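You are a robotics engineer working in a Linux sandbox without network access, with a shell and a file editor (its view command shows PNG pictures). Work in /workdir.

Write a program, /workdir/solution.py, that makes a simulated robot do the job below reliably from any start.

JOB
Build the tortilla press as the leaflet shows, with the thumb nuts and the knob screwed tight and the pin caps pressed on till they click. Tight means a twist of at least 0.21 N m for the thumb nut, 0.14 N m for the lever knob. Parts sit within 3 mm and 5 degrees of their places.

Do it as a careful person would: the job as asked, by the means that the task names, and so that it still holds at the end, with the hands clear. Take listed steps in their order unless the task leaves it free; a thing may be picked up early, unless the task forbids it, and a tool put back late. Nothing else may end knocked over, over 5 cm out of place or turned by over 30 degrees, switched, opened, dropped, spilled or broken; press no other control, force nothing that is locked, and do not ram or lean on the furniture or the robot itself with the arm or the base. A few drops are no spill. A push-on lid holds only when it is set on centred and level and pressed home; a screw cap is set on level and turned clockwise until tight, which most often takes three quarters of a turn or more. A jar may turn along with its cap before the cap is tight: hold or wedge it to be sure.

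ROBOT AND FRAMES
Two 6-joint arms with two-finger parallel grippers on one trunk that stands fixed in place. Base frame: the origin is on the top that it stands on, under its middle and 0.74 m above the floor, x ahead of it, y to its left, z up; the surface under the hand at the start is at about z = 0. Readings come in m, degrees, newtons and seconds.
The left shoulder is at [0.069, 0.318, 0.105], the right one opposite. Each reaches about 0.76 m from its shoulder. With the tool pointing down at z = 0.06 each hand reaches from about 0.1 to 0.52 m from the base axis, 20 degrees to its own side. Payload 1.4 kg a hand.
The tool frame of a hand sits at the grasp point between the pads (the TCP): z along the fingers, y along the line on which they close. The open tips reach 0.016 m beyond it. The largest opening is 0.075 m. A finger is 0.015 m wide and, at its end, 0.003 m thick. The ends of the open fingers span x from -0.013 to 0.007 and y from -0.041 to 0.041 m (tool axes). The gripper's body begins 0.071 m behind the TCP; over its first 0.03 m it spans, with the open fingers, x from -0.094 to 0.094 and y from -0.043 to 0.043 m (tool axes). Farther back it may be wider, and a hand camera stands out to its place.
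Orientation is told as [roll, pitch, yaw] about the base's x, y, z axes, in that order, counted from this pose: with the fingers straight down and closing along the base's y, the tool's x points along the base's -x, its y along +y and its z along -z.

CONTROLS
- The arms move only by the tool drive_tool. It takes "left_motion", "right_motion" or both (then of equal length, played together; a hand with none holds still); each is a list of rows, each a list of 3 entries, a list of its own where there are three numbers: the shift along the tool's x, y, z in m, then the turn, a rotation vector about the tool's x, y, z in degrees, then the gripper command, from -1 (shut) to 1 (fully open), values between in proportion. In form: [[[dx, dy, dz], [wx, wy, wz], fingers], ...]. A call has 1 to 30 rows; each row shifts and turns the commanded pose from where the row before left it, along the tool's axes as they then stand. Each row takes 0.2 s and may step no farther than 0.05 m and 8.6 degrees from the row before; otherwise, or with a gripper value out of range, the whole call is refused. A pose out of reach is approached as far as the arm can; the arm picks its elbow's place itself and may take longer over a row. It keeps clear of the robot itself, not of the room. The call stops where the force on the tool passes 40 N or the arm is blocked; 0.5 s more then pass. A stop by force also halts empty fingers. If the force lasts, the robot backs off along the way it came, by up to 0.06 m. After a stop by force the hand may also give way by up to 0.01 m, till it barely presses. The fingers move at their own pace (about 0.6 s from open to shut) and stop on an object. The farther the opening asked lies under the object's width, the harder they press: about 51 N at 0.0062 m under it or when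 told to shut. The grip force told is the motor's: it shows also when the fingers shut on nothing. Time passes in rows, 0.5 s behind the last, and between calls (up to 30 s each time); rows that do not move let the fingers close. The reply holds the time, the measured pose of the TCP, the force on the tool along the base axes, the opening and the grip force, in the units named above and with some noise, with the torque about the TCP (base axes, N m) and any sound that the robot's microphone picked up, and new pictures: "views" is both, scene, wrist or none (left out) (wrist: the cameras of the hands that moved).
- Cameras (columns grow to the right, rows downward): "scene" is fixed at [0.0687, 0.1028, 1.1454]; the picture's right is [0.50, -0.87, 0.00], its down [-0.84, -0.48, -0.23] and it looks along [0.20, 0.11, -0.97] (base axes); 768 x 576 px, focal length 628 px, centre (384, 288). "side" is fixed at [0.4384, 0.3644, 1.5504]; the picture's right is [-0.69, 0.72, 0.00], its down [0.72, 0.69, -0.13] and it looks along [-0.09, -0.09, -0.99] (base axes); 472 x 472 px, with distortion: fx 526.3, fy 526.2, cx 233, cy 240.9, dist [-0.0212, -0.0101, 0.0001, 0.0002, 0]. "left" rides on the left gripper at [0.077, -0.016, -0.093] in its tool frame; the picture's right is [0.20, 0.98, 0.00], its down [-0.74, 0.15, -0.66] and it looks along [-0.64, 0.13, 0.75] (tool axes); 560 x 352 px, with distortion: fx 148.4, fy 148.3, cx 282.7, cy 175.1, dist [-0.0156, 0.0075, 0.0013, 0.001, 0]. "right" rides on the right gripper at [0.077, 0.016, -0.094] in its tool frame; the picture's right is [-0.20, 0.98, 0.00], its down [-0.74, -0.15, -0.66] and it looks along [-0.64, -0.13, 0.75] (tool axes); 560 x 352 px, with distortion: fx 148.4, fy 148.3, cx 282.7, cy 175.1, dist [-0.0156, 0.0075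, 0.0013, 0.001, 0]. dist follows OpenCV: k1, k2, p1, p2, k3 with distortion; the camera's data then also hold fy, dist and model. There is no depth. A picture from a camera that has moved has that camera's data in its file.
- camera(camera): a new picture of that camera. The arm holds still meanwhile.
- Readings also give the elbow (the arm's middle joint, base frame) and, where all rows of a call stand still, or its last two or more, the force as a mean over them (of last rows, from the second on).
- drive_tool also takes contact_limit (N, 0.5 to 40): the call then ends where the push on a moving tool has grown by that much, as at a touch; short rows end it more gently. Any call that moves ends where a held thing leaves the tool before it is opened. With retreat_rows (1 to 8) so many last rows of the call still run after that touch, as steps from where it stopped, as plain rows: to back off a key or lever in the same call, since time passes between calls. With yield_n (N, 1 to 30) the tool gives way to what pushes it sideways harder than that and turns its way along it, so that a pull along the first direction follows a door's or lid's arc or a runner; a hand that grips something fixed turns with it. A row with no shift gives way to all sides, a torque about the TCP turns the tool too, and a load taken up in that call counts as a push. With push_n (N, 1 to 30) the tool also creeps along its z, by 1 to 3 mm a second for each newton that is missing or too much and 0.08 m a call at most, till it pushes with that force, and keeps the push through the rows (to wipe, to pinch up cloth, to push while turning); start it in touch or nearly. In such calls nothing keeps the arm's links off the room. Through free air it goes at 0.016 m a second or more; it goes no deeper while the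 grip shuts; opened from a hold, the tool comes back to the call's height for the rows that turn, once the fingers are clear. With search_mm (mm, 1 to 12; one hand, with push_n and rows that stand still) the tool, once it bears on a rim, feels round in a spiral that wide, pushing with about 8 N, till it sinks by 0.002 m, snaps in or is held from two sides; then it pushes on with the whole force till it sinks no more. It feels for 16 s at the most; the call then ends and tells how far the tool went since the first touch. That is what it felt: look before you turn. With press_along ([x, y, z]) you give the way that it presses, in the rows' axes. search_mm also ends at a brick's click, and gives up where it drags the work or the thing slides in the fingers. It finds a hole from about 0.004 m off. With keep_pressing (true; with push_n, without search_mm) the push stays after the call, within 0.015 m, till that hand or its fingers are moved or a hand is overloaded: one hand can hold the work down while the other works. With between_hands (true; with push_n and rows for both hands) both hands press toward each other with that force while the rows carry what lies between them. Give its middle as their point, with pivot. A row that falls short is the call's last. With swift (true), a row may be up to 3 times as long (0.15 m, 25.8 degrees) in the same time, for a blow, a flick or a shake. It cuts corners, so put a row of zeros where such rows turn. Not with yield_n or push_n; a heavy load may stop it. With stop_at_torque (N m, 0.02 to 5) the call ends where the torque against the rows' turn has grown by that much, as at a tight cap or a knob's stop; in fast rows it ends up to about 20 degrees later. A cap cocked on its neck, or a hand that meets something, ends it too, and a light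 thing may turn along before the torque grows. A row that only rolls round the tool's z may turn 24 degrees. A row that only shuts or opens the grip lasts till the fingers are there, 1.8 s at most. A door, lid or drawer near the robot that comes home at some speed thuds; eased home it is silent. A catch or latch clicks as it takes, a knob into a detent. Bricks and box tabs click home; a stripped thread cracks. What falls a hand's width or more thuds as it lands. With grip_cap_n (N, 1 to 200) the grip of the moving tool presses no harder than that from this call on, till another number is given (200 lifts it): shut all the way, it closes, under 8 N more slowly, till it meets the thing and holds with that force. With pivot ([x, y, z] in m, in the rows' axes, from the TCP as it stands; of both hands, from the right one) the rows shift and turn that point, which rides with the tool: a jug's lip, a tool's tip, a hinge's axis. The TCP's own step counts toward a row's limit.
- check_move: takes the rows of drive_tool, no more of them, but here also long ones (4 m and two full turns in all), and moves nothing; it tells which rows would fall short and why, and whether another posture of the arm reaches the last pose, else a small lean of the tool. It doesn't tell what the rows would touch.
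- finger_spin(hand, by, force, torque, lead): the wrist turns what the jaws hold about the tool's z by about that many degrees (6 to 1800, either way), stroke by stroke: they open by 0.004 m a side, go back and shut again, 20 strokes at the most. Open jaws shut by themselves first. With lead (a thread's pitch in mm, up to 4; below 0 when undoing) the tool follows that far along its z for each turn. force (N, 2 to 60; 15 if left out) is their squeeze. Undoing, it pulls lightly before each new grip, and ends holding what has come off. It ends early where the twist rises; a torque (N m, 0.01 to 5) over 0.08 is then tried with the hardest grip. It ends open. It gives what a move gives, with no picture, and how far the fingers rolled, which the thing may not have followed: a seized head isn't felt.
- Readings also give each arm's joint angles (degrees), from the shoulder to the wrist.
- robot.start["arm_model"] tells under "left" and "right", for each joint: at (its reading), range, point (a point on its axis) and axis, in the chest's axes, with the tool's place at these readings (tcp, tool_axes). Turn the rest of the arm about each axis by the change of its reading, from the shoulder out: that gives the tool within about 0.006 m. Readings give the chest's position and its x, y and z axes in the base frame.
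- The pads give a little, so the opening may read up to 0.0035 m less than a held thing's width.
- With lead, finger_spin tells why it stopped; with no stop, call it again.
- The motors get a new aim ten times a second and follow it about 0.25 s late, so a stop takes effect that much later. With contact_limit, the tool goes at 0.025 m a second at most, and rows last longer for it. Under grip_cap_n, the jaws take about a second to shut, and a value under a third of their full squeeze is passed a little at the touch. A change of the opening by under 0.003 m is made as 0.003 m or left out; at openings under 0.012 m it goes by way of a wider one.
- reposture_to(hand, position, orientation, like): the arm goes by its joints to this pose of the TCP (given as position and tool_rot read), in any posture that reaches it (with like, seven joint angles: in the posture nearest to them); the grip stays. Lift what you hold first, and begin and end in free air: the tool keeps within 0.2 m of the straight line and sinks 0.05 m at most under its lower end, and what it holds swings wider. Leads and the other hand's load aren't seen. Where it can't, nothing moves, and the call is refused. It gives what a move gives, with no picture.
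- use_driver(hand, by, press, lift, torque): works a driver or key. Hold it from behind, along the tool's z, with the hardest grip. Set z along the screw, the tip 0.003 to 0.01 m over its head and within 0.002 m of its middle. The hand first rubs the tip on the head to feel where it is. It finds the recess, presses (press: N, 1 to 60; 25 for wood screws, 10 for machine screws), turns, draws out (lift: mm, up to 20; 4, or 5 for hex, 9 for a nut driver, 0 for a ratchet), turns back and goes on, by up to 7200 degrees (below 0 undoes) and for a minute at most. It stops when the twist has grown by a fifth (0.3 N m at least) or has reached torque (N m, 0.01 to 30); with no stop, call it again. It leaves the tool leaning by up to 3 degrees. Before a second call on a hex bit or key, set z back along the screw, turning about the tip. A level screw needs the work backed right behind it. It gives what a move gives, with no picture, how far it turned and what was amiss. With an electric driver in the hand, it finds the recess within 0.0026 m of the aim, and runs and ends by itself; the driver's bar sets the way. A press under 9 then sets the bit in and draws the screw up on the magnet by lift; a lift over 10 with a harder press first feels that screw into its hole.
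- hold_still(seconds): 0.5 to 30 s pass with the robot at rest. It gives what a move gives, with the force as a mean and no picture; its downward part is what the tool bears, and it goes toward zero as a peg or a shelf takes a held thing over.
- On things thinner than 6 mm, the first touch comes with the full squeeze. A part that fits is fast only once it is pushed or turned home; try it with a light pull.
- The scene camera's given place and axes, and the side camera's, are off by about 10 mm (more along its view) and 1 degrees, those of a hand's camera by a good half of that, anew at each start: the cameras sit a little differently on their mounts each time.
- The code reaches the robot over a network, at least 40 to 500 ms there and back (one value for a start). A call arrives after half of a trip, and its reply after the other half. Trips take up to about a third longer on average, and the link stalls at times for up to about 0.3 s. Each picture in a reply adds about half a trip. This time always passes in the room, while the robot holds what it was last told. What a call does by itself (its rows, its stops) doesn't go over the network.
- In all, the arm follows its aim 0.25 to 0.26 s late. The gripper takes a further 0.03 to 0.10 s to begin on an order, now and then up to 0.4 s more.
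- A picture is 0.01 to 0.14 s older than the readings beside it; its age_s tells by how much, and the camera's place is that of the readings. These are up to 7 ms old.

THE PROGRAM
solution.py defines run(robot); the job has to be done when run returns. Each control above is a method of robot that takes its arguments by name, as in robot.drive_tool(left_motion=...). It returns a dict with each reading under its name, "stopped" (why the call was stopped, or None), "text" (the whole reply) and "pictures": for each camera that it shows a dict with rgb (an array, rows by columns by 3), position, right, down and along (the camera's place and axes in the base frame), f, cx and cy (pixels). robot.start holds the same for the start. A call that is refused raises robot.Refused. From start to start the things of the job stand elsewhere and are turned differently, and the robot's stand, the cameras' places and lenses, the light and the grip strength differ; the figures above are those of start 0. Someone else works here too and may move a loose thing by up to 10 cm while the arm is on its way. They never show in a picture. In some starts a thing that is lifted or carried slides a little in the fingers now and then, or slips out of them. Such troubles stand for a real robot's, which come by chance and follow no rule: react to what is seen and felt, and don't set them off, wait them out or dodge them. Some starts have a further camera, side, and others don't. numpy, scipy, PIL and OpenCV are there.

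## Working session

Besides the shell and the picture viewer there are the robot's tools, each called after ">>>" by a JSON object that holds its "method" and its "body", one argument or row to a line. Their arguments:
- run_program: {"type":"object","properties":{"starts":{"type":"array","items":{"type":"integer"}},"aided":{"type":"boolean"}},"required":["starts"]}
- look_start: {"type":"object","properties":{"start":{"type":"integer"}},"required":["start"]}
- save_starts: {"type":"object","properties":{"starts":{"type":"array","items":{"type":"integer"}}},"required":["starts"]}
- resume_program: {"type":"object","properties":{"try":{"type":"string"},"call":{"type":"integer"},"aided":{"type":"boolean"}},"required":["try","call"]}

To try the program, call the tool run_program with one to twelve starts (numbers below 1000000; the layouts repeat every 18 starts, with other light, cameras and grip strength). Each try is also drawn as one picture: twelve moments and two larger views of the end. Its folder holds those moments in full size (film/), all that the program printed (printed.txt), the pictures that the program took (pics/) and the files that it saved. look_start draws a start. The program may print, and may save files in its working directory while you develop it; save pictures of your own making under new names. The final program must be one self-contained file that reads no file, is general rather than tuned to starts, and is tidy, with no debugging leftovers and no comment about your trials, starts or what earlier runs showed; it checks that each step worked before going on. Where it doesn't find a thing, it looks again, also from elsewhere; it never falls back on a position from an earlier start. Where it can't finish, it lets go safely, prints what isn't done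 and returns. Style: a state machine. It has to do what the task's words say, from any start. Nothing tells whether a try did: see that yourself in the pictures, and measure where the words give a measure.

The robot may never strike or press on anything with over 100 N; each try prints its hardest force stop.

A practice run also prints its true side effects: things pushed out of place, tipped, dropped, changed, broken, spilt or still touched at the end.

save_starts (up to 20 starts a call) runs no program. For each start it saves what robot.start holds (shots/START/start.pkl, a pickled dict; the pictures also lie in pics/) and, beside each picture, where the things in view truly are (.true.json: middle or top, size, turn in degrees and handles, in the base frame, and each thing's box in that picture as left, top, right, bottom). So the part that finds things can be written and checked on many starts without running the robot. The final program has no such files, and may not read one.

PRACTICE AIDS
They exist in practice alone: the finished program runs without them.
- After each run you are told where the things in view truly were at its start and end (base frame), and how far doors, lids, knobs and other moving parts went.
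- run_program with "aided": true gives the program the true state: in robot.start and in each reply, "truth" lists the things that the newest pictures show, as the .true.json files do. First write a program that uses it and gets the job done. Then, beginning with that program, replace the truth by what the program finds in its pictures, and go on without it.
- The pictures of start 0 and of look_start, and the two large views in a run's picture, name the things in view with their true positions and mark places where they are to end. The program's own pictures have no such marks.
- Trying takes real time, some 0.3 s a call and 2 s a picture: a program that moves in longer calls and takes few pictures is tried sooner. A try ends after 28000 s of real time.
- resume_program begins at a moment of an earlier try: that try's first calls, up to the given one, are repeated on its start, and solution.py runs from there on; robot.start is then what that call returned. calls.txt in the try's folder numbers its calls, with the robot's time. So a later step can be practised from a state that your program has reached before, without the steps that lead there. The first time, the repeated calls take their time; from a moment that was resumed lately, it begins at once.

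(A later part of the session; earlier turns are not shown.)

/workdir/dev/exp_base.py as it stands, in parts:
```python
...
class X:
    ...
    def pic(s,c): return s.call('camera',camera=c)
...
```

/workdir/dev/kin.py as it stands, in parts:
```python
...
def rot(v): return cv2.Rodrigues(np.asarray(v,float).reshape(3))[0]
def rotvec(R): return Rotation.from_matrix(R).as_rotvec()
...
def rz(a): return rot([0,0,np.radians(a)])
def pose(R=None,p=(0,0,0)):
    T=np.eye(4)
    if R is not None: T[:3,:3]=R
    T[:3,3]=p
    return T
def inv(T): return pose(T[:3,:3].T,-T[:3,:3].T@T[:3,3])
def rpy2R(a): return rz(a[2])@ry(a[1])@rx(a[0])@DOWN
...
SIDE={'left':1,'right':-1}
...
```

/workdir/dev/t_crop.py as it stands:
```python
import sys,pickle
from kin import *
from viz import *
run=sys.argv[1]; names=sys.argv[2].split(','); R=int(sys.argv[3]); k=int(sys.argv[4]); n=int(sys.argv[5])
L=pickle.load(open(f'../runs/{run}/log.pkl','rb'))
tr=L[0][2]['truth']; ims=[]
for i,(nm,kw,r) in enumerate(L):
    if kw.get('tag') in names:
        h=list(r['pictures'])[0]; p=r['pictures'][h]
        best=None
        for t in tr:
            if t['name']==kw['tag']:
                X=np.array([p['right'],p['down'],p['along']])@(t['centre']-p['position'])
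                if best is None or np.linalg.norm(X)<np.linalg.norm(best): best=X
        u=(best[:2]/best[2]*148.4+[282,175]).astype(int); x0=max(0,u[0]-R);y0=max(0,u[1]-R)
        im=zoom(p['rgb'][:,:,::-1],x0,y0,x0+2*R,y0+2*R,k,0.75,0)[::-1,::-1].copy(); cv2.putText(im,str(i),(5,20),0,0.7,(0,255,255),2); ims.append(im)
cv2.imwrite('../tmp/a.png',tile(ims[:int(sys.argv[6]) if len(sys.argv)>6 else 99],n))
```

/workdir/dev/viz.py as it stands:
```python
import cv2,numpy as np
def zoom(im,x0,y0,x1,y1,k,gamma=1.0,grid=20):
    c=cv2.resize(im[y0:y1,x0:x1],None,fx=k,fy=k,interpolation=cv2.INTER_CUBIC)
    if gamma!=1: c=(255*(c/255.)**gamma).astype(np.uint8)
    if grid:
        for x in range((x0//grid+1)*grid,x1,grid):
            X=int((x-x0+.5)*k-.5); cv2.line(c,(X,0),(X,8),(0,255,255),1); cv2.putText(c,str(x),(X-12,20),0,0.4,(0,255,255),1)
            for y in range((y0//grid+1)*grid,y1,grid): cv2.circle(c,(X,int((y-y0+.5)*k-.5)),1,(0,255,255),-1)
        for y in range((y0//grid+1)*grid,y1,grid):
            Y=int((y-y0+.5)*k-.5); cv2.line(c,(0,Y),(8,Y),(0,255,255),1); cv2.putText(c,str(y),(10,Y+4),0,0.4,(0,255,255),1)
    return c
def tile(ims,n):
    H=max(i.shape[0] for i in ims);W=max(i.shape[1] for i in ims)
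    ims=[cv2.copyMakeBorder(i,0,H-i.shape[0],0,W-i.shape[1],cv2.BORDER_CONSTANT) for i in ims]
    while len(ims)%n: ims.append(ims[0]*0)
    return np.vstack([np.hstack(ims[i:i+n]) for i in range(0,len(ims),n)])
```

View /workdir/tmp/b.png

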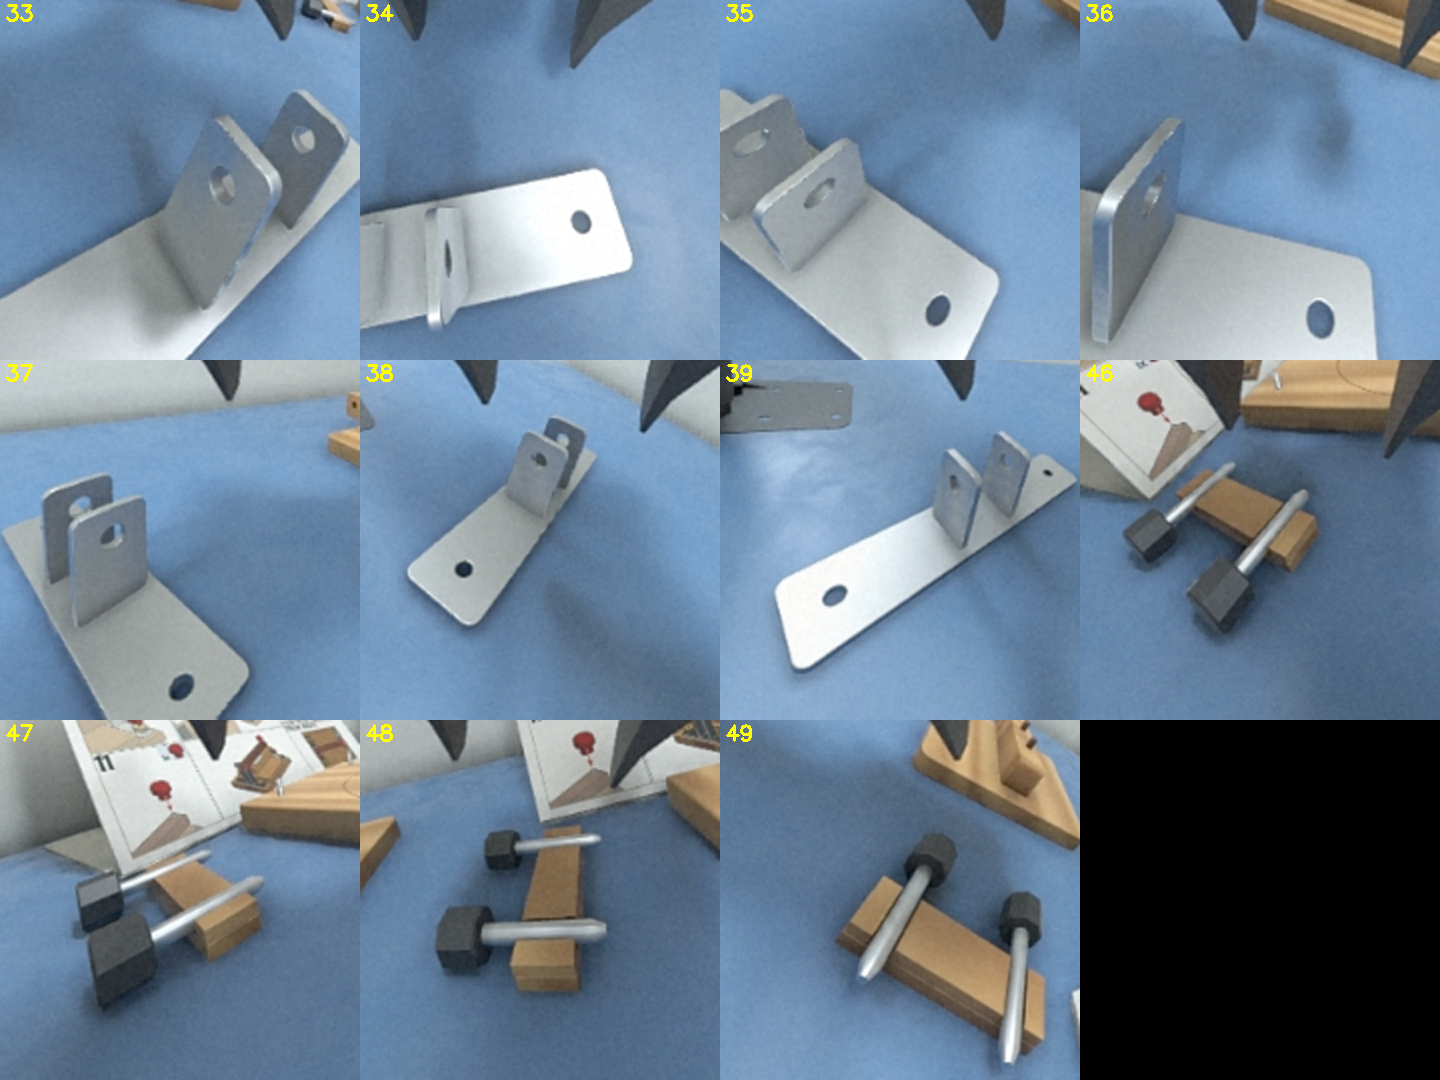

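View /workdir/tmp/c.png

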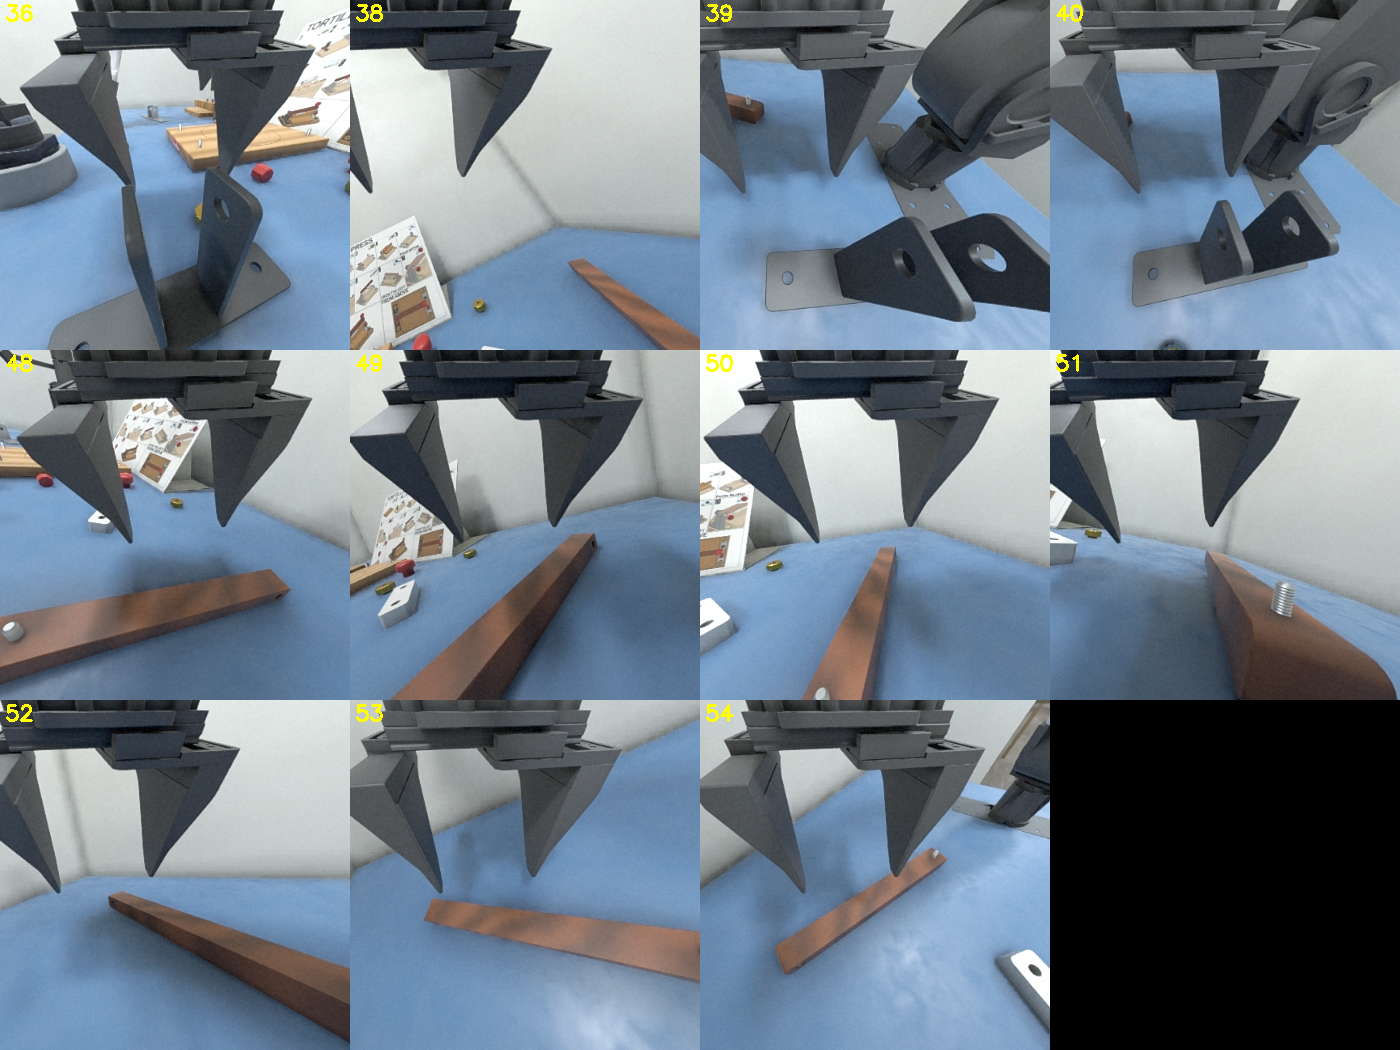

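View /workdir/tmp/a.png

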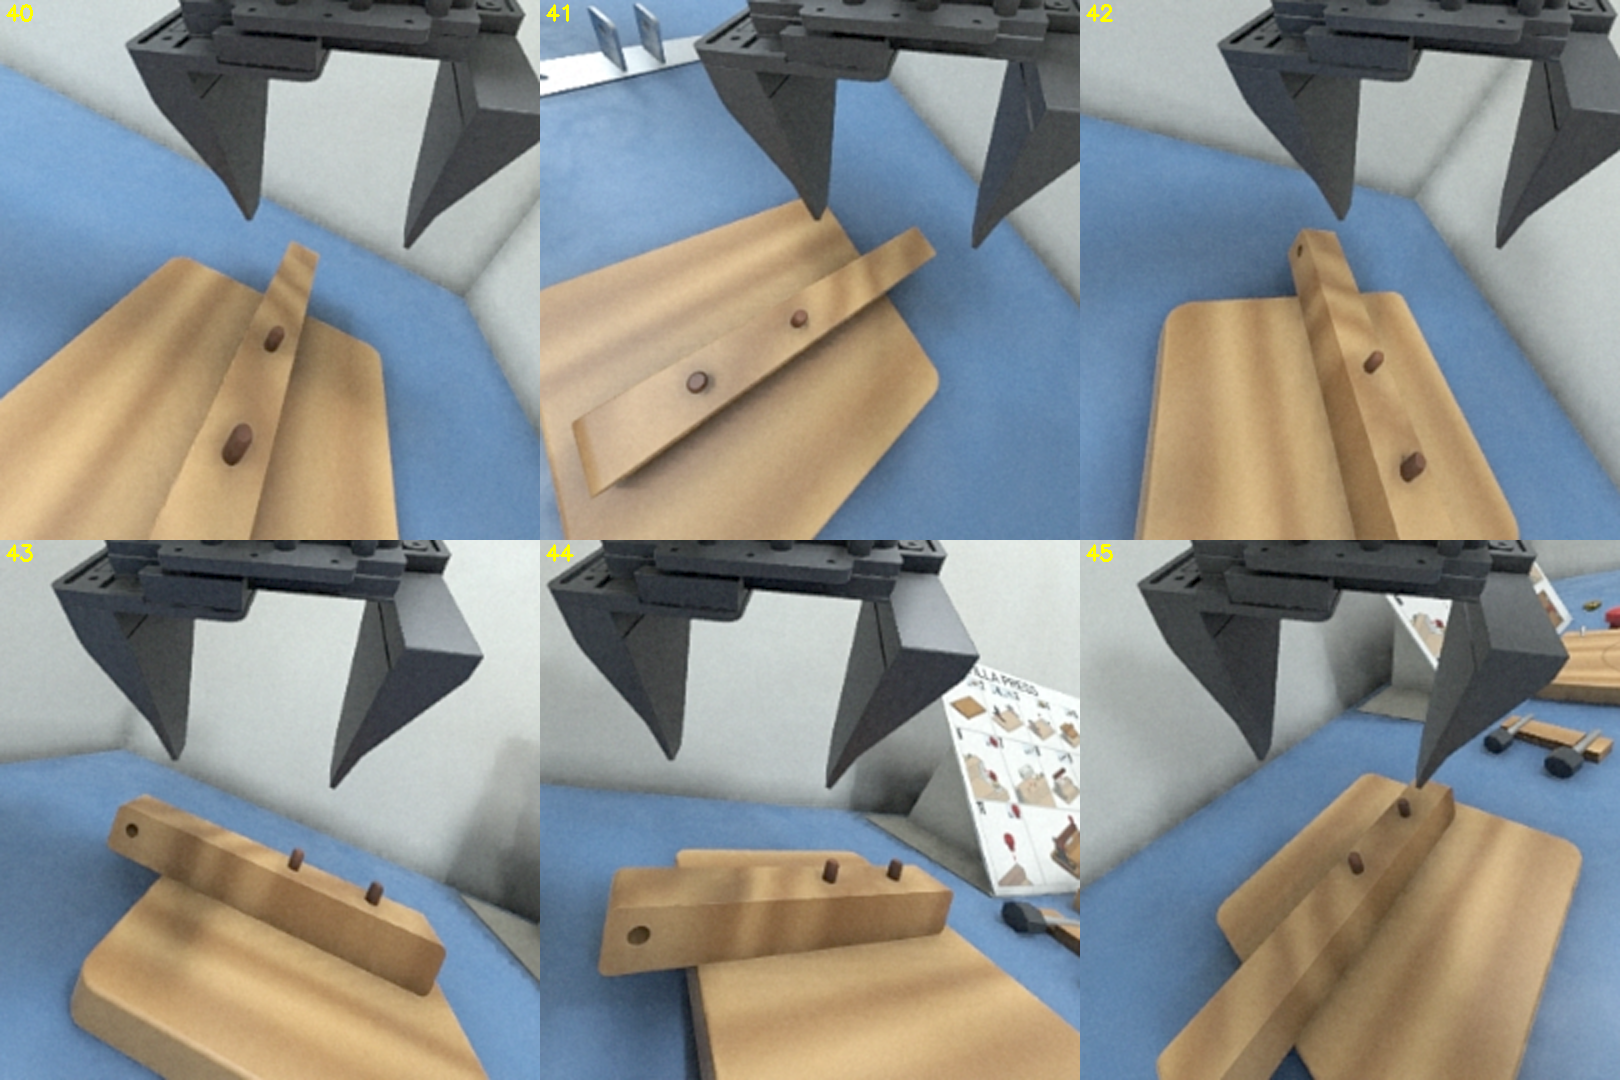

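```bash
cd /workdir/dev
cat > geo.py <<'E'
def unit(v): return v/np.maximum(np.linalg.norm(v,axis=-1,keepdims=True),1e-12)
def apply(T,P): return np.asarray(P)@T[:3,:3].T+T[:3,3]
def twist(d): return pose(rot(d[3:]),d[:3])
def untwist(T): return np.r_[T[:3,3],rotvec(T[:3,:3])]
def skew(p): return np.array([[0,-p[2],p[1]],[p[2],0,-p[0]],[-p[1],p[0],0]])
def adjoint(T):
    R=T[:3,:3]; return np.block([[R,skew(T[:3,3])@R],[np.zeros((3,3)),R]])
AXES={'z':[0,1,2],'y':[1,2,0],'x':[2,0,1]}
def ring(outline,level,axis='z'):
    o=np.asarray(outline,float); return np.c_[o,np.full(len(o),level)][:,AXES[axis]]
def disc(r,c=(0,0),n=24):
    a=(np.arange(n)+0.5)*2*np.pi/n; return np.c_[np.cos(a),np.sin(a)]*r*(2/(1+np.cos(np.pi/n)))+c
def octagon(flat): return disc(1,n=8)/disc(1,n=8).max()*flat/2
def oblong(u0,u1,v0,v1,r=0):
    out=[]; r=np.broadcast_to(r,4)
    for k,(u,v,su,sv) in enumerate(((u1,v1,-1,-1),(u0,v1,1,-1),(u0,v0,1,1),(u1,v0,-1,1))):
        a=np.radians(90*k+np.linspace(0,90,5 if r[k] else 1))
        out+=list(np.c_[u+r[k]*(su+np.cos(a)),v+r[k]*(sv+np.sin(a))])
    return np.array(out)
SMOOTH,CREASE,LINE=0,1,2
class Shape:
    def __init__(self,step=1.5):
        self.step=step; self.solids=[]; self.rows=[]; self.clouds=[]
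    def edges(self,A,B,N1,N2,kind,weight=1.):
        for a,b,n1,n2,k in zip(A,B,N1,N2,np.broadcast_to(kind,len(A))):
            length=np.linalg.norm(b-a); n=int(length/self.step+0.613)+(length<self.step*0.387)
            for t in (np.arange(n)+0.5)/n: self.rows.append(np.r_[(a+(b-a)*t)/1000,(b-a)/length,n1,n2,k,length/n/1000,weight])
    def loft(self,rings,weight=1.,sharp=40,hide=()):
        G=np.array(rings,float); H=np.roll(G,-1,1); c=G.mean((0,1))
        N=unit(np.cross(H[1:]-G[:-1],G[1:]-H[:-1])); M=(G[1:]+H[1:]+G[:-1]+H[:-1])/4
        N*=np.sign(((M-c)*N).sum((1,2)))[:,None,None]
        ends=[unit(np.cross(g-g.mean(0),h-g.mean(0)).sum(0)) for g,h in ((G[0],H[0]),(G[-1],H[-1]))]
        ends=[e*np.sign(e@(g.mean(0)-c)) for e,g in zip(ends,(G[0],G[-1]))]
        F=np.concatenate([np.broadcast_to(ends[0],G[:1].shape),N,np.broadcast_to(ends[1],G[:1].shape)])
        kind=lambda a,b:((a*b).sum(-1)<np.cos(np.radians(sharp)))*CREASE
        if weight:
            for i in range(len(G)):
                if i not in hide: self.edges(G[i],H[i],F[i],F[i+1],kind(F[i],F[i+1]),weight)
            for i in range(len(N)): self.edges(G[i],G[i+1],N[i],np.roll(N[i],1,0),kind(N[i],np.roll(N[i],1,0)),weight)
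        V=G.reshape(-1,3)/1000; normals=np.vstack([N.reshape(-1,3),ends])
        self.solids.append((normals,(V@normals.T).max(0),V.mean(0),np.linalg.norm(V-V.mean(0),axis=1).max())); self.clouds.append(V)
        return self
    def prism(self,outline,a,b,axis='z',**kw): return self.loft([ring(outline,a,axis),ring(outline,b,axis)],**kw)
    def lathe(self,profile,c=(0,0),axis='z',**kw): return self.loft([ring(disc(r,c),z,axis) for r,z in profile],**kw)
    def mark(self,r,c,level,sign,axis='z',kind=CREASE,n=24,weight=1.):
        G=ring(disc(r,c,n),level,axis); N=ring(np.zeros((n,2)),sign,axis)
        self.edges(G,np.roll(G,-1,0),N,N,kind,weight); return self
    def done(self):
        R=np.array(self.rows).reshape(-1,15)
        self.P,self.Tn,self.N1,self.N2,self.kind,self.length,self.weight=R[:,:3],R[:,3:6],R[:,6:9],R[:,9:12],R[:,12],R[:,13],R[:,14]
        V=np.vstack(self.clouds); self.lo,self.hi=V.min(0),V.max(0); self.middle=(self.lo+self.hi)/2
        return self
    def facing(self,eye):
        v=eye-self.P; a=(v*self.N1).sum(1)>0; b=(v*self.N2).sum(1)>0
        return np.flatnonzero((a!=b)|(a&(self.kind>0)))
    def hides(self,eye,P,grow=-0.0002):
        out=np.zeros(len(P),bool); v=P-eye; far=np.linalg.norm(v,axis=1); v=v/far[:,None]
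        for N,d,c,r in self.solids:
            along=v@(c-eye); i=np.flatnonzero((((c-eye)**2).sum()-along**2<(r+max(grow,0)*2)**2)&(along-r<far)&~out)
            if len(i):
                rate=v[i]@N.T; t=(d+grow-N@eye)/np.where(np.abs(rate)<1e-9,1e-9,rate)
                enter=np.maximum(np.where(rate<0,t,-1).max(1),0); leave=np.minimum(np.where(rate>=0,t,9).min(1),far[i]-0.0003)
                out[i]=enter<leave
        return out
class Picture:
    def __init__(self,d):
        self.rgb=d['rgb']; self.h,self.w=self.rgb.shape[:2]
        self.f=np.array([d['f'],d.get('fy',d['f'])]); self.c=np.array([d['cx'],d['cy']])+CSHIFT; self.dist=np.array(d.get('dist',np.zeros(5)),float)
        self.given=pose(Rotation.from_matrix(np.array([d['right'],d['down'],d['along']]).T).as_matrix(),d['position'])
        self.chroma=cv2.GaussianBlur(self.rgb.astype(np.float32)@OPPONENT.T,(0,0),0.6)
    def project(self,X):
        z=np.maximum(X[...,2:],1e-3); n=np.clip(X[...,:2]/z,-2.6,2.6); x,y=n[...,0],n[...,1]; r2=x*x+y*y; k1,k2,p1,p2,k3=self.dist
        s=1+r2*(k1+r2*(k2+r2*k3))
        return np.stack([x*s+2*p1*x*y+p2*(r2+2*x*x),y*s+p1*(r2+2*y*y)+2*p2*x*y],-1)*self.f+self.c
    def rays(self,u):
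        K=np.array([[self.f[0],0,self.c[0]],[0,self.f[1],self.c[1]],[0,0,1]])
        n=cv2.undistortPointsIter(np.asarray(u,float).reshape(-1,1,2),K,self.dist,None,None,(3,20,1e-6))[:,0]
        return np.c_[n,np.ones(len(n))]
    def inside(self,u,X,m=3): return (X[...,2]>0.02)&(u[...,0]>m)&(u[...,1]>m)&(u[...,0]<self.w-1-m)&(u[...,1]<self.h-1-m)&(np.abs(X[...,:2]).max(-1)<2.5*X[...,2])
    def sample(self,img,u,how=cv2.INTER_LINEAR):
        return cv2.remap(img,u.astype(np.float32),None,how,borderMode=cv2.BORDER_REPLICATE)
    def normals(self,X,Tn):
        t=unit(self.project(X+Tn*1e-4)-self.project(X)); return np.c_[-t[:,1],t[:,0]]
    def outline(self,shape,T,others=(),gap=1.5):
        eye=inv(T)[:3,3]; i=shape.facing(eye); X=apply(T,shape.P[i]); u=self.project(X)
        ok=self.inside(u,X); i,X,u=i[ok],X[ok],u[ok]
        span=np.linalg.norm(self.project(X+shape.Tn[i]@T[:3,:3].T*1e-4)-u,axis=1)*shape.length[i]/1e-4
        keep=np.diff(np.floor(np.r_[0,np.cumsum(span)]/gap))>0
        i,X,span=i[keep],X[keep],span[keep]
        ok=~shape.hides(eye,shape.P[i])
        for s,U,grow in others:
            V=inv(U); ok[ok]=~s.hides(V[:3,3],apply(V,X[ok]),grow)
        return i[ok],np.clip(span[ok]/gap,1,2)*shape.weight[i[ok]]
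    def peaks(self,u,n,line,reach,keep=4):
        s=np.arange(-reach-1.5,reach+1.51,0.5); t=np.c_[n[:,1],-n[:,0]]; mid=u[:,None]+n[:,None]*s[:,None]
        a,b,c=(self.sample(self.chroma,mid+k*t[:,None],cv2.INTER_CUBIC) for k in (-1,0,1))
        p=(a+b+c)/3; step=np.linalg.norm(p[:,4:]-p[:,:-4],axis=2)*0.5+np.linalg.norm(p[:,3:-1]-p[:,1:-3],axis=2)
        g=np.where(line[:,None],2*(p[:,4:,0]+p[:,:-4,0]-2*p[:,2:-2,0]),step)
        cross=np.linalg.norm(c-a,axis=2)[:,3:-3]; l,m,r=g[:,:-2],g[:,1:-1],g[:,2:]
        strength=np.where((m>l)&(m>=r),np.maximum(m-1.5*cross-4,0),0)
        at=s[3:-3]+0.25*(r-l)/np.maximum(2*m-l-r,1e-6)
        k=np.argsort(-strength,axis=1)[:,:keep]
        return np.take_along_axis(at,k,1).clip(-reach-1,reach+1),np.take_along_axis(strength,k,1)
CSHIFT=np.zeros(2)
OPPONENT=np.array([[0.33,0.34,0.33],[0.7,0,-0.7],[-0.4,0.8,-0.4]],np.float32)
def match(at,strength,shift,sigma):
    good=strength/(strength+20); like=good*np.exp(-0.5*((at-shift[:,None])/sigma)**2)
    k=like.argmax(1)[:,None]; return np.take_along_axis(at,k,1)[:,0]-shift,np.take_along_axis(like,k,1)[:,0]
def edge_jacobian(pic,X,n):
    u=pic.project(X); g=np.stack([((pic.project(X+e*1e-5)-u)*n).sum(1)/1e-5 for e in np.eye(3)],1)
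    return np.c_[g,np.cross(X,g)]
E
cat > parts_p.py <<'E'
PAR={
'base':dict(L=145,W=95,z0=3,z1=25,r=3,xn=-122,yn=56,xf=122,yf=67,rs=3,zs=41,rc=78,xc=0.01),
'hinge':dict(L=84,W=18,t=3,r=5,yh=67,rh=4,g=15.5,o=19.5,e=15,H=49,re=5,zh=36,rp=4.6),
'fork':dict(L=73,W=18,t=3,r=5,yh=56,rh=4,g=15.5,o=19.5,e=15,H=91,re=5,zh=78,rp=4.6),
'plate':dict(L=90,W=90,t=20,r=8,x0=-76,x1=132,w=14,H=50,rr=4,xh=120,zh=35,rp=4.5,p0=-45,p1=5,rg=3.8,zp=62,zb=20.01),
'lever':dict(L=123.5,w=14,H=22,r=3,xh=-112,zh=11,rp=4.5,xs=110,rs=4,zs=33),
'pad':dict(L=40,w=14,H=17,r=4,xh=25,rh=4.3),
'nut':dict(R=13.7,z0=4,H=15,rb=9,rh=3,R2=12.6,z1=14),
'knob':dict(rn=10,zn=15,R=18,R0=16.5,z0=16.5,z1=27,R2=15.5,z2=31,R3=9,z3=33.3,H=34.2),
'cap':dict(F=22,L=18,rh=4.2),
'pin':dict(F=22,Lh=18,r=4,Lt=46,rt=2.4,Ls=52),
'rest':dict(L=45,W=12,H=13,z=7,a=25.5,b=34.5),
'finger':dict(x0=4,x1=4.01,x2=4.02,b0=-5,b1=-14,b2=-34,i0=0.01,i1=1,i2=2.5,o0=2.5,o1=8,o2=24.5,z0=16,z1=-10,z2=-51,o3=24.6,z3=-62,i3=4.5),
}
def build(name,p):
    s=Shape(); v=type('P',(),p)
    if name=='base':
        s.step=2.5
        s.prism(oblong(-v.L,v.L,-v.W,v.W,v.r),v.z0,v.z1).mark(v.rc,(v.xc,0),v.z1,1,kind=LINE,n=96)
        s.step=1.5
        for x,y in ((v.xn,v.yn),(v.xn,-v.yn),(v.xf,v.yf),(v.xf,-v.yf)): s.lathe([(v.rs,v.z1),(v.rs,v.zs-1),(v.rs-0.8,v.zs)],(x,y),sharp=95)
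    elif name in('hinge','fork'):
        s.prism(oblong(-v.W,v.W,-v.L,v.L,v.r),0,v.t)
        for k in (-1,1):
            s.mark(v.rh,(0,k*v.yh),v.t,1).prism(oblong(v.t,v.H,-v.e,v.e,(v.re,0,0,v.re)),k*v.g,k*v.o,'y')
            s.mark(v.rp,(v.zh,0),k*v.g,-k,'y').mark(v.rp,(v.zh,0),k*v.o,k,'y')
    elif name=='plate':
        s.step=2
        s.prism(oblong(-v.L,v.L,-v.W,v.W,v.r),0,v.t).prism(oblong(v.zb,v.H,v.x0,v.x1,(v.rr,v.rr,0,v.rr)),-v.w,v.w,'y')
        s.step=1.2
        for k,x in ((-1,v.p0),(1,v.p1)): s.mark(v.rp,(v.zh,v.xh),k*v.w,k,'y').lathe([(v.rg,v.H),(v.rg,v.zp-1.5),(v.rg-1.2,v.zp)],(x,0),sharp=80)
    elif name=='lever':
        s.prism(oblong(0,v.H,-v.L,v.L,v.r),-v.w,v.w,'y').lathe([(v.rs,v.H),(v.rs,v.zs-1),(v.rs-0.8,v.zs)],(v.xs,0),sharp=80)
        for k in (-1,1): s.mark(v.rp,(v.zh,v.xh),k*v.w,k,'y')
    elif name=='pad':
        s.prism(oblong(-v.L,v.L,-v.w,v.w,v.r),0,v.H)
        for k in (-1,1): s.mark(v.rh,(k*v.xh,0),v.H,1)
    elif name=='nut':
        s.lathe([(v.R,v.z0),(v.R,v.H-0.5)]).lathe([(v.rb,0),(v.rb,v.z0)]).mark(v.rh,(0,0),v.H,1,n=12)
    elif name=='knob':
        s.lathe([(v.rn,0),(v.rn,v.zn)]).lathe([(v.R0,v.zn),(v.R,v.z0),(v.R,v.z1),(v.R2,v.z2),(v.R3,v.z3),(1,v.H)],sharp=70)
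    elif name=='cap':
        s.prism(octagon(v.F),-v.L,0,'y').mark(v.rh,(0,0),0,1,'y')
    elif name=='pin':
        s.prism(octagon(v.F),0,v.Lh,'y').lathe([(v.r,0),(v.r,-v.Lt),(v.rt,-v.Ls)],axis='y')
    elif name=='rest':
        s.prism(oblong(-v.L,v.L,-v.W,v.W),0,v.z,hide=(1,))
        for a,b in ((-v.L,-v.b),(-v.a,v.a),(v.b,v.L)): s.prism(oblong(a,b,-v.W,v.W),v.z,v.H,hide=(0,))
    elif name in('fingerA','fingerB'):
        k=-1 if name=='fingerA' else 1
        G=[[(x,k*i,z),(x,k*o,z),(b,k*(i+(o-i)*0.5),z),(b,k*i,z)] for x,b,i,o,z in ((v.x0,v.b0,v.i0,v.o0,v.z0),(v.x1,v.b1,v.i1,v.o1,v.z1),(v.x2,v.b2,v.i2,v.o2,v.z2),(v.x2,v.b2,v.i3,v.o3,v.z3))]
        s.loft(G[:2],hide=(1,)).loft(G[1:3],hide=(0,1)).loft(G[2:],hide=(0,1))
    return s.done()
E
cat > lib0.py <<'E'
import os,pickle,json,sys,time
for _f in ('kin.py','geo.py','parts_p.py'): exec(open('/workdir/dev/'+_f).read())
from viz import *
np.set_printoptions(precision=4,suppress=True,linewidth=170)
if os.path.exists('/workdir/dev/par.json'):
    for k,v in json.load(open('/workdir/dev/par.json')).items(): PAR[k].update({a:b for a,b in v.items() if a in PAR[k]})
def pk(n): return 'finger' if n.startswith('finger') else n
SH={n:build(n,PAR[pk(n)]) for n in list(PAR)[:-1]+['fingerA','fingerB']}
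RC={'right':np.array([[-0.2017,0.9794,0],[-0.7387,-0.1523,-0.6566],[-0.643,-0.1324,0.7544]]).T,'left':np.array([[0.2030,0.9792,0],[-0.7387,0.1523,-0.6566],[-0.643,0.1324,0.7544]]).T}
MOUNT={h:pose(Rotation.from_matrix(RC[h]).as_matrix(),(0.0775,-0.016*SIDE[h],-0.0935)) for h in SIDE}
def meas(r,h): return pose(rpy2R(r[h+'_tool_rot']),r[h+'_position'])
def truth_pose(t):
    n=t['name'];c=np.array(t['centre']);y=t['yaw']
    key,dy,off={'press base':('base',90,0),'hinge bracket':('hinge',90,0),'lever bracket':('fork',90,0),'pressing plate':('plate',90,0),'press lever':('lever',90,0),'wear pad':('pad',0,0),'thumb nut':('nut',0,0),'lever knob':('knob',0,0),'pin cap':('cap',0,0),'pivot pin':('pin',0,0),'pin rest':('rest',90,0)}[n]
    if key=='pin': dy=-34
    if key=='cap': dy=25
    R=rz(y+dy); p=c-R@SH[key].middle
    p[2]=0.011 if key in('pin','cap') else 0
    return key,pose(R,p)
def draw(im,pic,shape,T,others=(),k=1,col=(0,255,0),o=(0,0)):
    i,w=pic.outline(shape,T,others,gap=1.5/k*2)
    for u in pic.project(apply(T,shape.P[i])): cv2.circle(im,(int(round(((u[0]-o[0]+.5)*k-.5)*8)),int(round(((u[1]-o[1]+.5)*k-.5)*8))),5,col,-1,cv2.LINE_AA,3)
E
cat > t_ov2.py <<'E'
from lib0 import *
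d=pickle.load(open('../shots/13/start.pkl','rb')); pic=Picture(d['pictures']['scene'])
im=cv2.resize(pic.rgb[:,:,::-1],None,fx=2,fy=2)
for t in json.load(open('../shots/13/pics/000_scene.true.json'))['things']:
    k,T=truth_pose(t); draw(im,pic,SH[k],inv(pic.given)@T,k=2)
cv2.imwrite('../tmp/a.png',im[200:])
print({k:len(s.P) for k,s in SH.items()})
E
python3 t_ov2.py
```

```text
{'base': 2500, 'hinge': 1156, 'fork': 1324, 'plate': 2340, 'lever': 1412, 'pad': 544, 'nut': 492, 'knob': 1248, 'cap': 216, 'pin': 1104, 'rest': 412, 'fingerA': 236, 'fingerB': 236}
```

View /workdir/tmp/a.png

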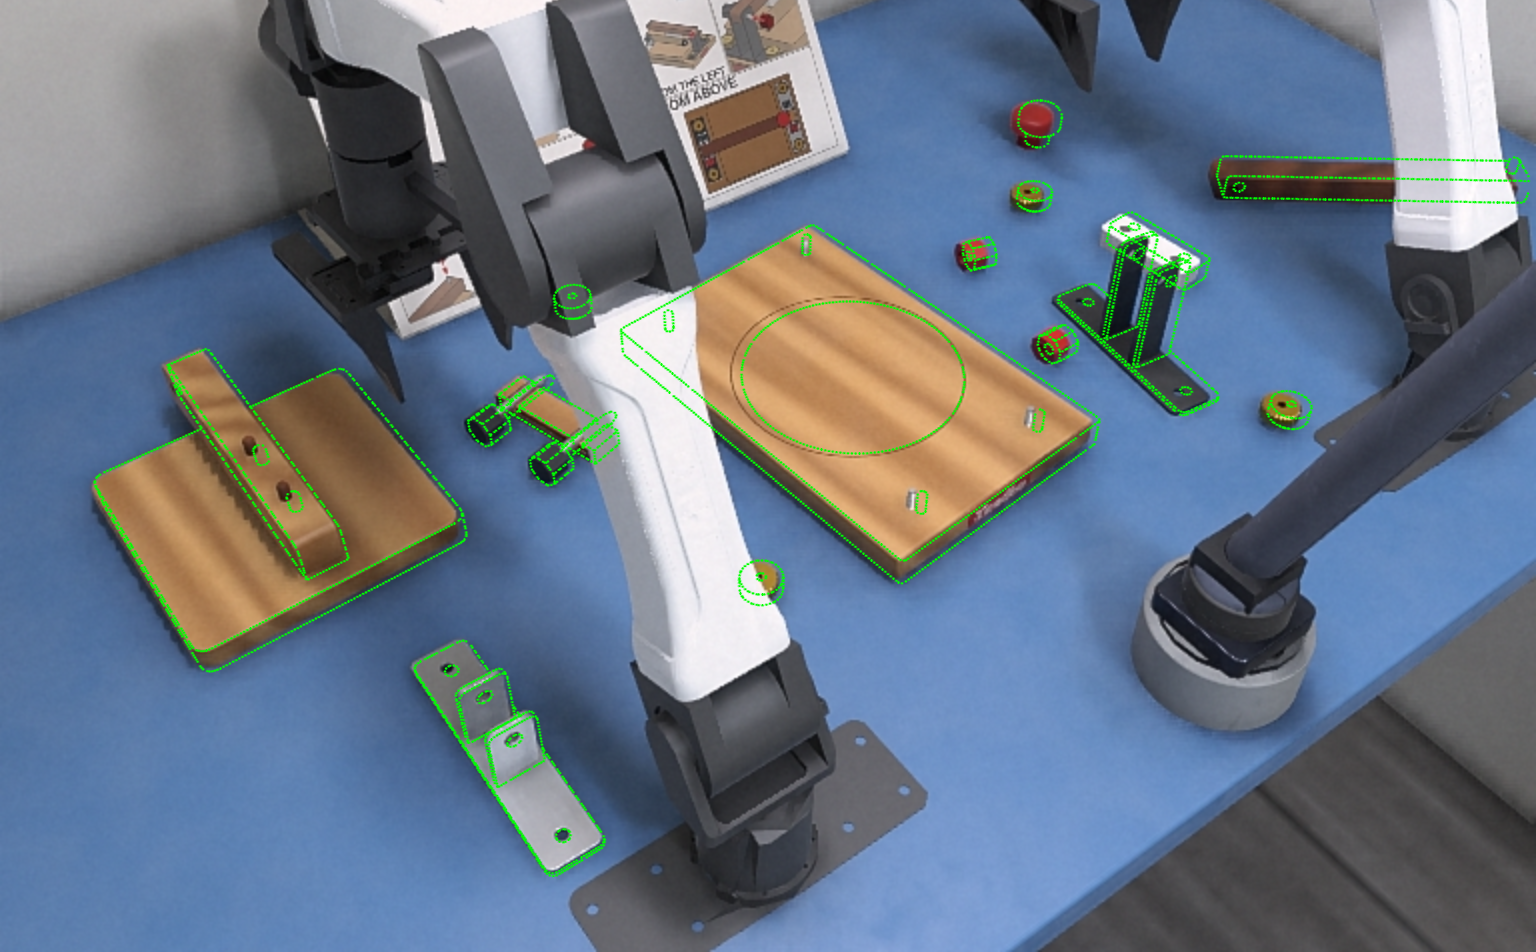

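```bash
cd /workdir/dev; cat > fit.py <<'E'
def edge_maps(pic,blur):
    if not hasattr(pic,'maps'): pic.maps={}
    if blur not in pic.maps:
        gx,gy=(cv2.Sobel(pic.chroma,cv2.CV_32F,*d)/8 for d in ((1,0),(0,1)))
        xx,xy,yy=(cv2.GaussianBlur((a*b).sum(2),(0,0),0.8) for a,b in ((gx,gx),(gx,gy),(gy,gy)))
        maps=[]
        for a in np.arange(8)*np.pi/4:
            g=np.maximum(np.sqrt(np.maximum((xx-yy)*float(np.cos(a))+2*xy*float(np.sin(a))-0.4*(xx+yy),0)/0.6)-1.5,0); g=g/(g+6)
            k=2*int(blur/2)+1
            maps.append(cv2.GaussianBlur(cv2.dilate(g,np.ones((k,k),np.uint8)),(0,0),blur*0.6)-cv2.blur(g,(6*k+1,6*k+1))*0.7)
        pic.maps[blur]=np.array(maps)
    return pic.maps[blur]
def edge_score(pic,X,Tn,w,moves,blur):
    maps=edge_maps(pic,blur); out=[]
    for M in np.array_split(np.asarray(moves),1+len(moves)*len(X)//200000):
        Y=X@M[:,:3,:3].transpose(0,2,1)+M[:,None,:3,3]; u=pic.project(Y); t=pic.project(Y+Tn@M[:,:3,:3].transpose(0,2,1)*1e-4)-u
        b=np.round(np.arctan2(t[...,0],-t[...,1])/np.pi*8).astype(int)%8; ok=pic.inside(u,Y,1); v=np.round(u).astype(int)*ok[...,None]
        out.append((maps[b,v[...,1],v[...,0]]*ok)@w/w.sum())
    return np.concatenate(out)
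def refine(pic,shapes,poses,cov,blockers=lambda d:[],start=None,rounds=((7,(3.5,2.5,2)),(4,(1.5,1,1)),(2.5,(0.9,0.7,0.7))),grow=None):
    n=len(cov); d=np.zeros(n) if start is None else np.array(start,float); prior=np.linalg.inv(cov)
    for reach,sigmas in rounds:
        Ts=poses(d); D=[poses(d+e*1e-5) for e in np.eye(n)]; J=[];U=[];N=[];W=[];line=[];owner=[];IDX=[]
        extra=blockers(d)
        for b,(s,T) in enumerate(zip(shapes,Ts)):
            i,w=pic.outline(s,T,[(o,V,grow[k] if grow else -0.0002) for k,(o,V) in enumerate(zip(shapes,Ts)) if k!=b]+extra)
            X=apply(T,s.P[i]); nn=pic.normals(X,s.Tn[i]@T[:3,:3].T); Ti=inv(T)
            M=np.array([(x[b]@Ti-np.eye(4))/1e-5 for x in D]); A=np.c_[M[:,:3,3],M[:,2,1],M[:,0,2],M[:,1,0]].T
            J.append(edge_jacobian(pic,X,nn)@A);U.append(pic.project(X));N.append(nn);W.append(w);line.append(s.kind[i]==LINE);owner.append(np.full(len(i),b));IDX.append(i)
        J,U,N,W,line,owner,IDX=map(np.concatenate,(J,U,N,W,line,owner,IDX))
        if len(U)<6: return None
        pairs=cKDTree(U).query_pairs(3.0,output_type='ndarray'); a,b=pairs.T; off=np.abs(((U[a]-U[b])*N[a]).sum(1))
        close=(off>0.5)&(np.abs((N[a]*N[b]).sum(1))>0.95); crowd=np.ones(len(U)); crowd[pairs[close].ravel()]=0.3; W=W*crowd
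        at,strength=pic.peaks(U,N,line,reach); e=np.zeros(n)
        for sigma in sigmas:
            for _ in range(2):
                r,like=match(at,strength,J@e,sigma); w=W*like/(EDGE_NOISE*max(sigma,1))**2
                H=J.T@(J*w[:,None]); e=e+np.linalg.solve(H+prior,J.T@(w*r)-prior@(d+e))
        d=d+e
    r,like=match(at,strength,J@e,0.8)
    F=type('Fit',(),{})(); F.d=d;F.info=H;F.cov=np.linalg.inv(H+prior);F.count=np.bincount(owner,W,len(shapes));F.support=np.bincount(owner,W*like,len(shapes))/np.maximum(F.count,1e-9)
    F.score=(W*like).sum()/W.sum(); F.r,F.like,F.W,F.U,F.N,F.owner,F.idx=r,like,W,U+N*(J@e)[:,None],N,owner,IDX
    return F
EDGE_NOISE=1.0
from scipy.spatial import cKDTree
def grid(*axes): return np.stack(np.meshgrid(*axes,indexing='ij'),-1).reshape(-1,len(axes))
def twists(D):
    M=np.tile(np.eye(4),(len(D),1,1)); M[:,:3,:3]=Rotation.from_rotvec(D[:,3:]).as_matrix(); M[:,:3,3]=D[:,:3]; return M
BODY=Shape().prism(oblong(-88,5,-46,46),-100,-72,weight=0).lathe([(32,-200),(32,-100)],(-44,0),weight=0).done()
CARRIAGE=Shape().prism(oblong(-12,5,-25,38),-76,-62,weight=0).done()
def fingers(w): return [pose(None,(0,-w/2,0)),pose(None,(0,w/2,0))]
def hand_blockers(X,w,grow=0.002,with_fingers=True):
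    V=inv(X); a,b=fingers(w)
    return [(BODY,V,0.003),(CARRIAGE,V@a,0.003)]+([(SH['fingerA'],V@a,grow),(SH['fingerB'],V@b,grow)] if with_fingers else [])
E
cat >> lib0.py <<'E'
exec(open('/workdir/dev/fit.py').read())
def fit_mount(pic,h,w,X0=None):
    shapes=[SH['fingerA'],SH['fingerB']]; cov=np.diag(np.r_[0.005,0.005,0.01,[0.012]*3]**2)
    poses=lambda d:[inv(MOUNT[h]@twist(d))@f for f in fingers(w)]
    if X0 is None:
        X=[];Tn=[];W=[]
        for s,T in zip(shapes,poses(np.zeros(6))):
            i,ww=pic.outline(s,T,gap=3); X.append(apply(T,s.P[i]));Tn.append(s.Tn[i]@T[:3,:3].T);W.append(ww)
        G=grid(np.arange(-8,9,1.6)/1000,np.arange(-8,9,1.6)/1000,np.arange(-30,26,2)/1000,[0],[0],[0])
        sc=edge_score(pic,np.vstack(X),np.vstack(Tn),np.concatenate(W),twists(-G),3); starts=G[np.argsort(-sc)[:3]]
    else: starts=[untwist(inv(MOUNT[h])@X0)]
    F=max((refine(pic,shapes,poses,cov,lambda d:hand_blockers(MOUNT[h]@twist(d),w,with_fingers=False),s) for s in starts),key=lambda F:F.score)
    F.X=MOUNT[h]@twist(F.d); return F
E
cat > t_m.py <<'E'
from lib0 import *
ims=[]
for s in range(18):
    d=pickle.load(open(f'../shots/{s}/start.pkl','rb'))
    for h in SIDE:
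        pic=Picture(d['pictures'][h]); t=time.time(); F=fit_mount(pic,h,0.075)
        if s<6: print(s,h,F.d[:3]*1000,np.degrees(F.d[3:]),round(F.score,2),round(time.time()-t,2))
        if s in(0,4):
            im=zoom(pic.rgb[:,:,::-1],120,130,480,330,2,0.6,0)
            for n,f in zip(('fingerA','fingerB'),fingers(0.075)): draw(im,pic,SH[n],inv(F.X)@f,hand_blockers(F.X,0.075,with_fingers=False),2,o=(120,130))
            ims.append(im)
cv2.imwrite('../tmp/a.png',tile(ims,2))
E
python3 t_m.py
```

```text
0 left [-10.9665   7.8419  16.2874] [ 0.6528  0.9415 -1.5326] 0.27 0.21
0 right [ -1.2433  -0.0171 -14.7502] [-0.7365 -0.4873 -0.9512] 0.2 0.21
1 left [0.3244 4.7059 3.5412] [ 0.4138  0.1209 -0.589 ] 0.19 0.2
1 right [  3.4714   4.5478 -15.0853] [-0.4742  0.1258  0.0025] 0.26 0.19
2 left [-1.4228  7.8938  3.1922] [-0.1321 -0.3494  0.2214] 0.26 0.19
2 right [ 4.6194  8.4371 -5.2378] [-0.4107  0.063   0.0171] 0.22 0.19
3 left [  4.673    2.2064 -21.8807] [-0.5795  0.3584  0.3091] 0.24 0.19
3 right [  0.6521   4.0386 -16.0613] [-0.7012 -0.3297 -0.8194] 0.26 0.19
4 left [ -0.0825   9.3951 -18.9005] [ 0.0675  0.3076 -0.3652] 0.32 0.19
4 right [ 0.0872 -1.2102 -8.1616] [-0.5479 -0.2739 -0.8265] 0.27 0.2
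5 left [-4.8738  0.683   1.1933] [-0.2852 -0.6706  0.6204] 0.23 0.23
5 right [  1.7802   9.3764 -19.4191] [-0.6313 -0.382  -0.9201] 0.27 0.2
```

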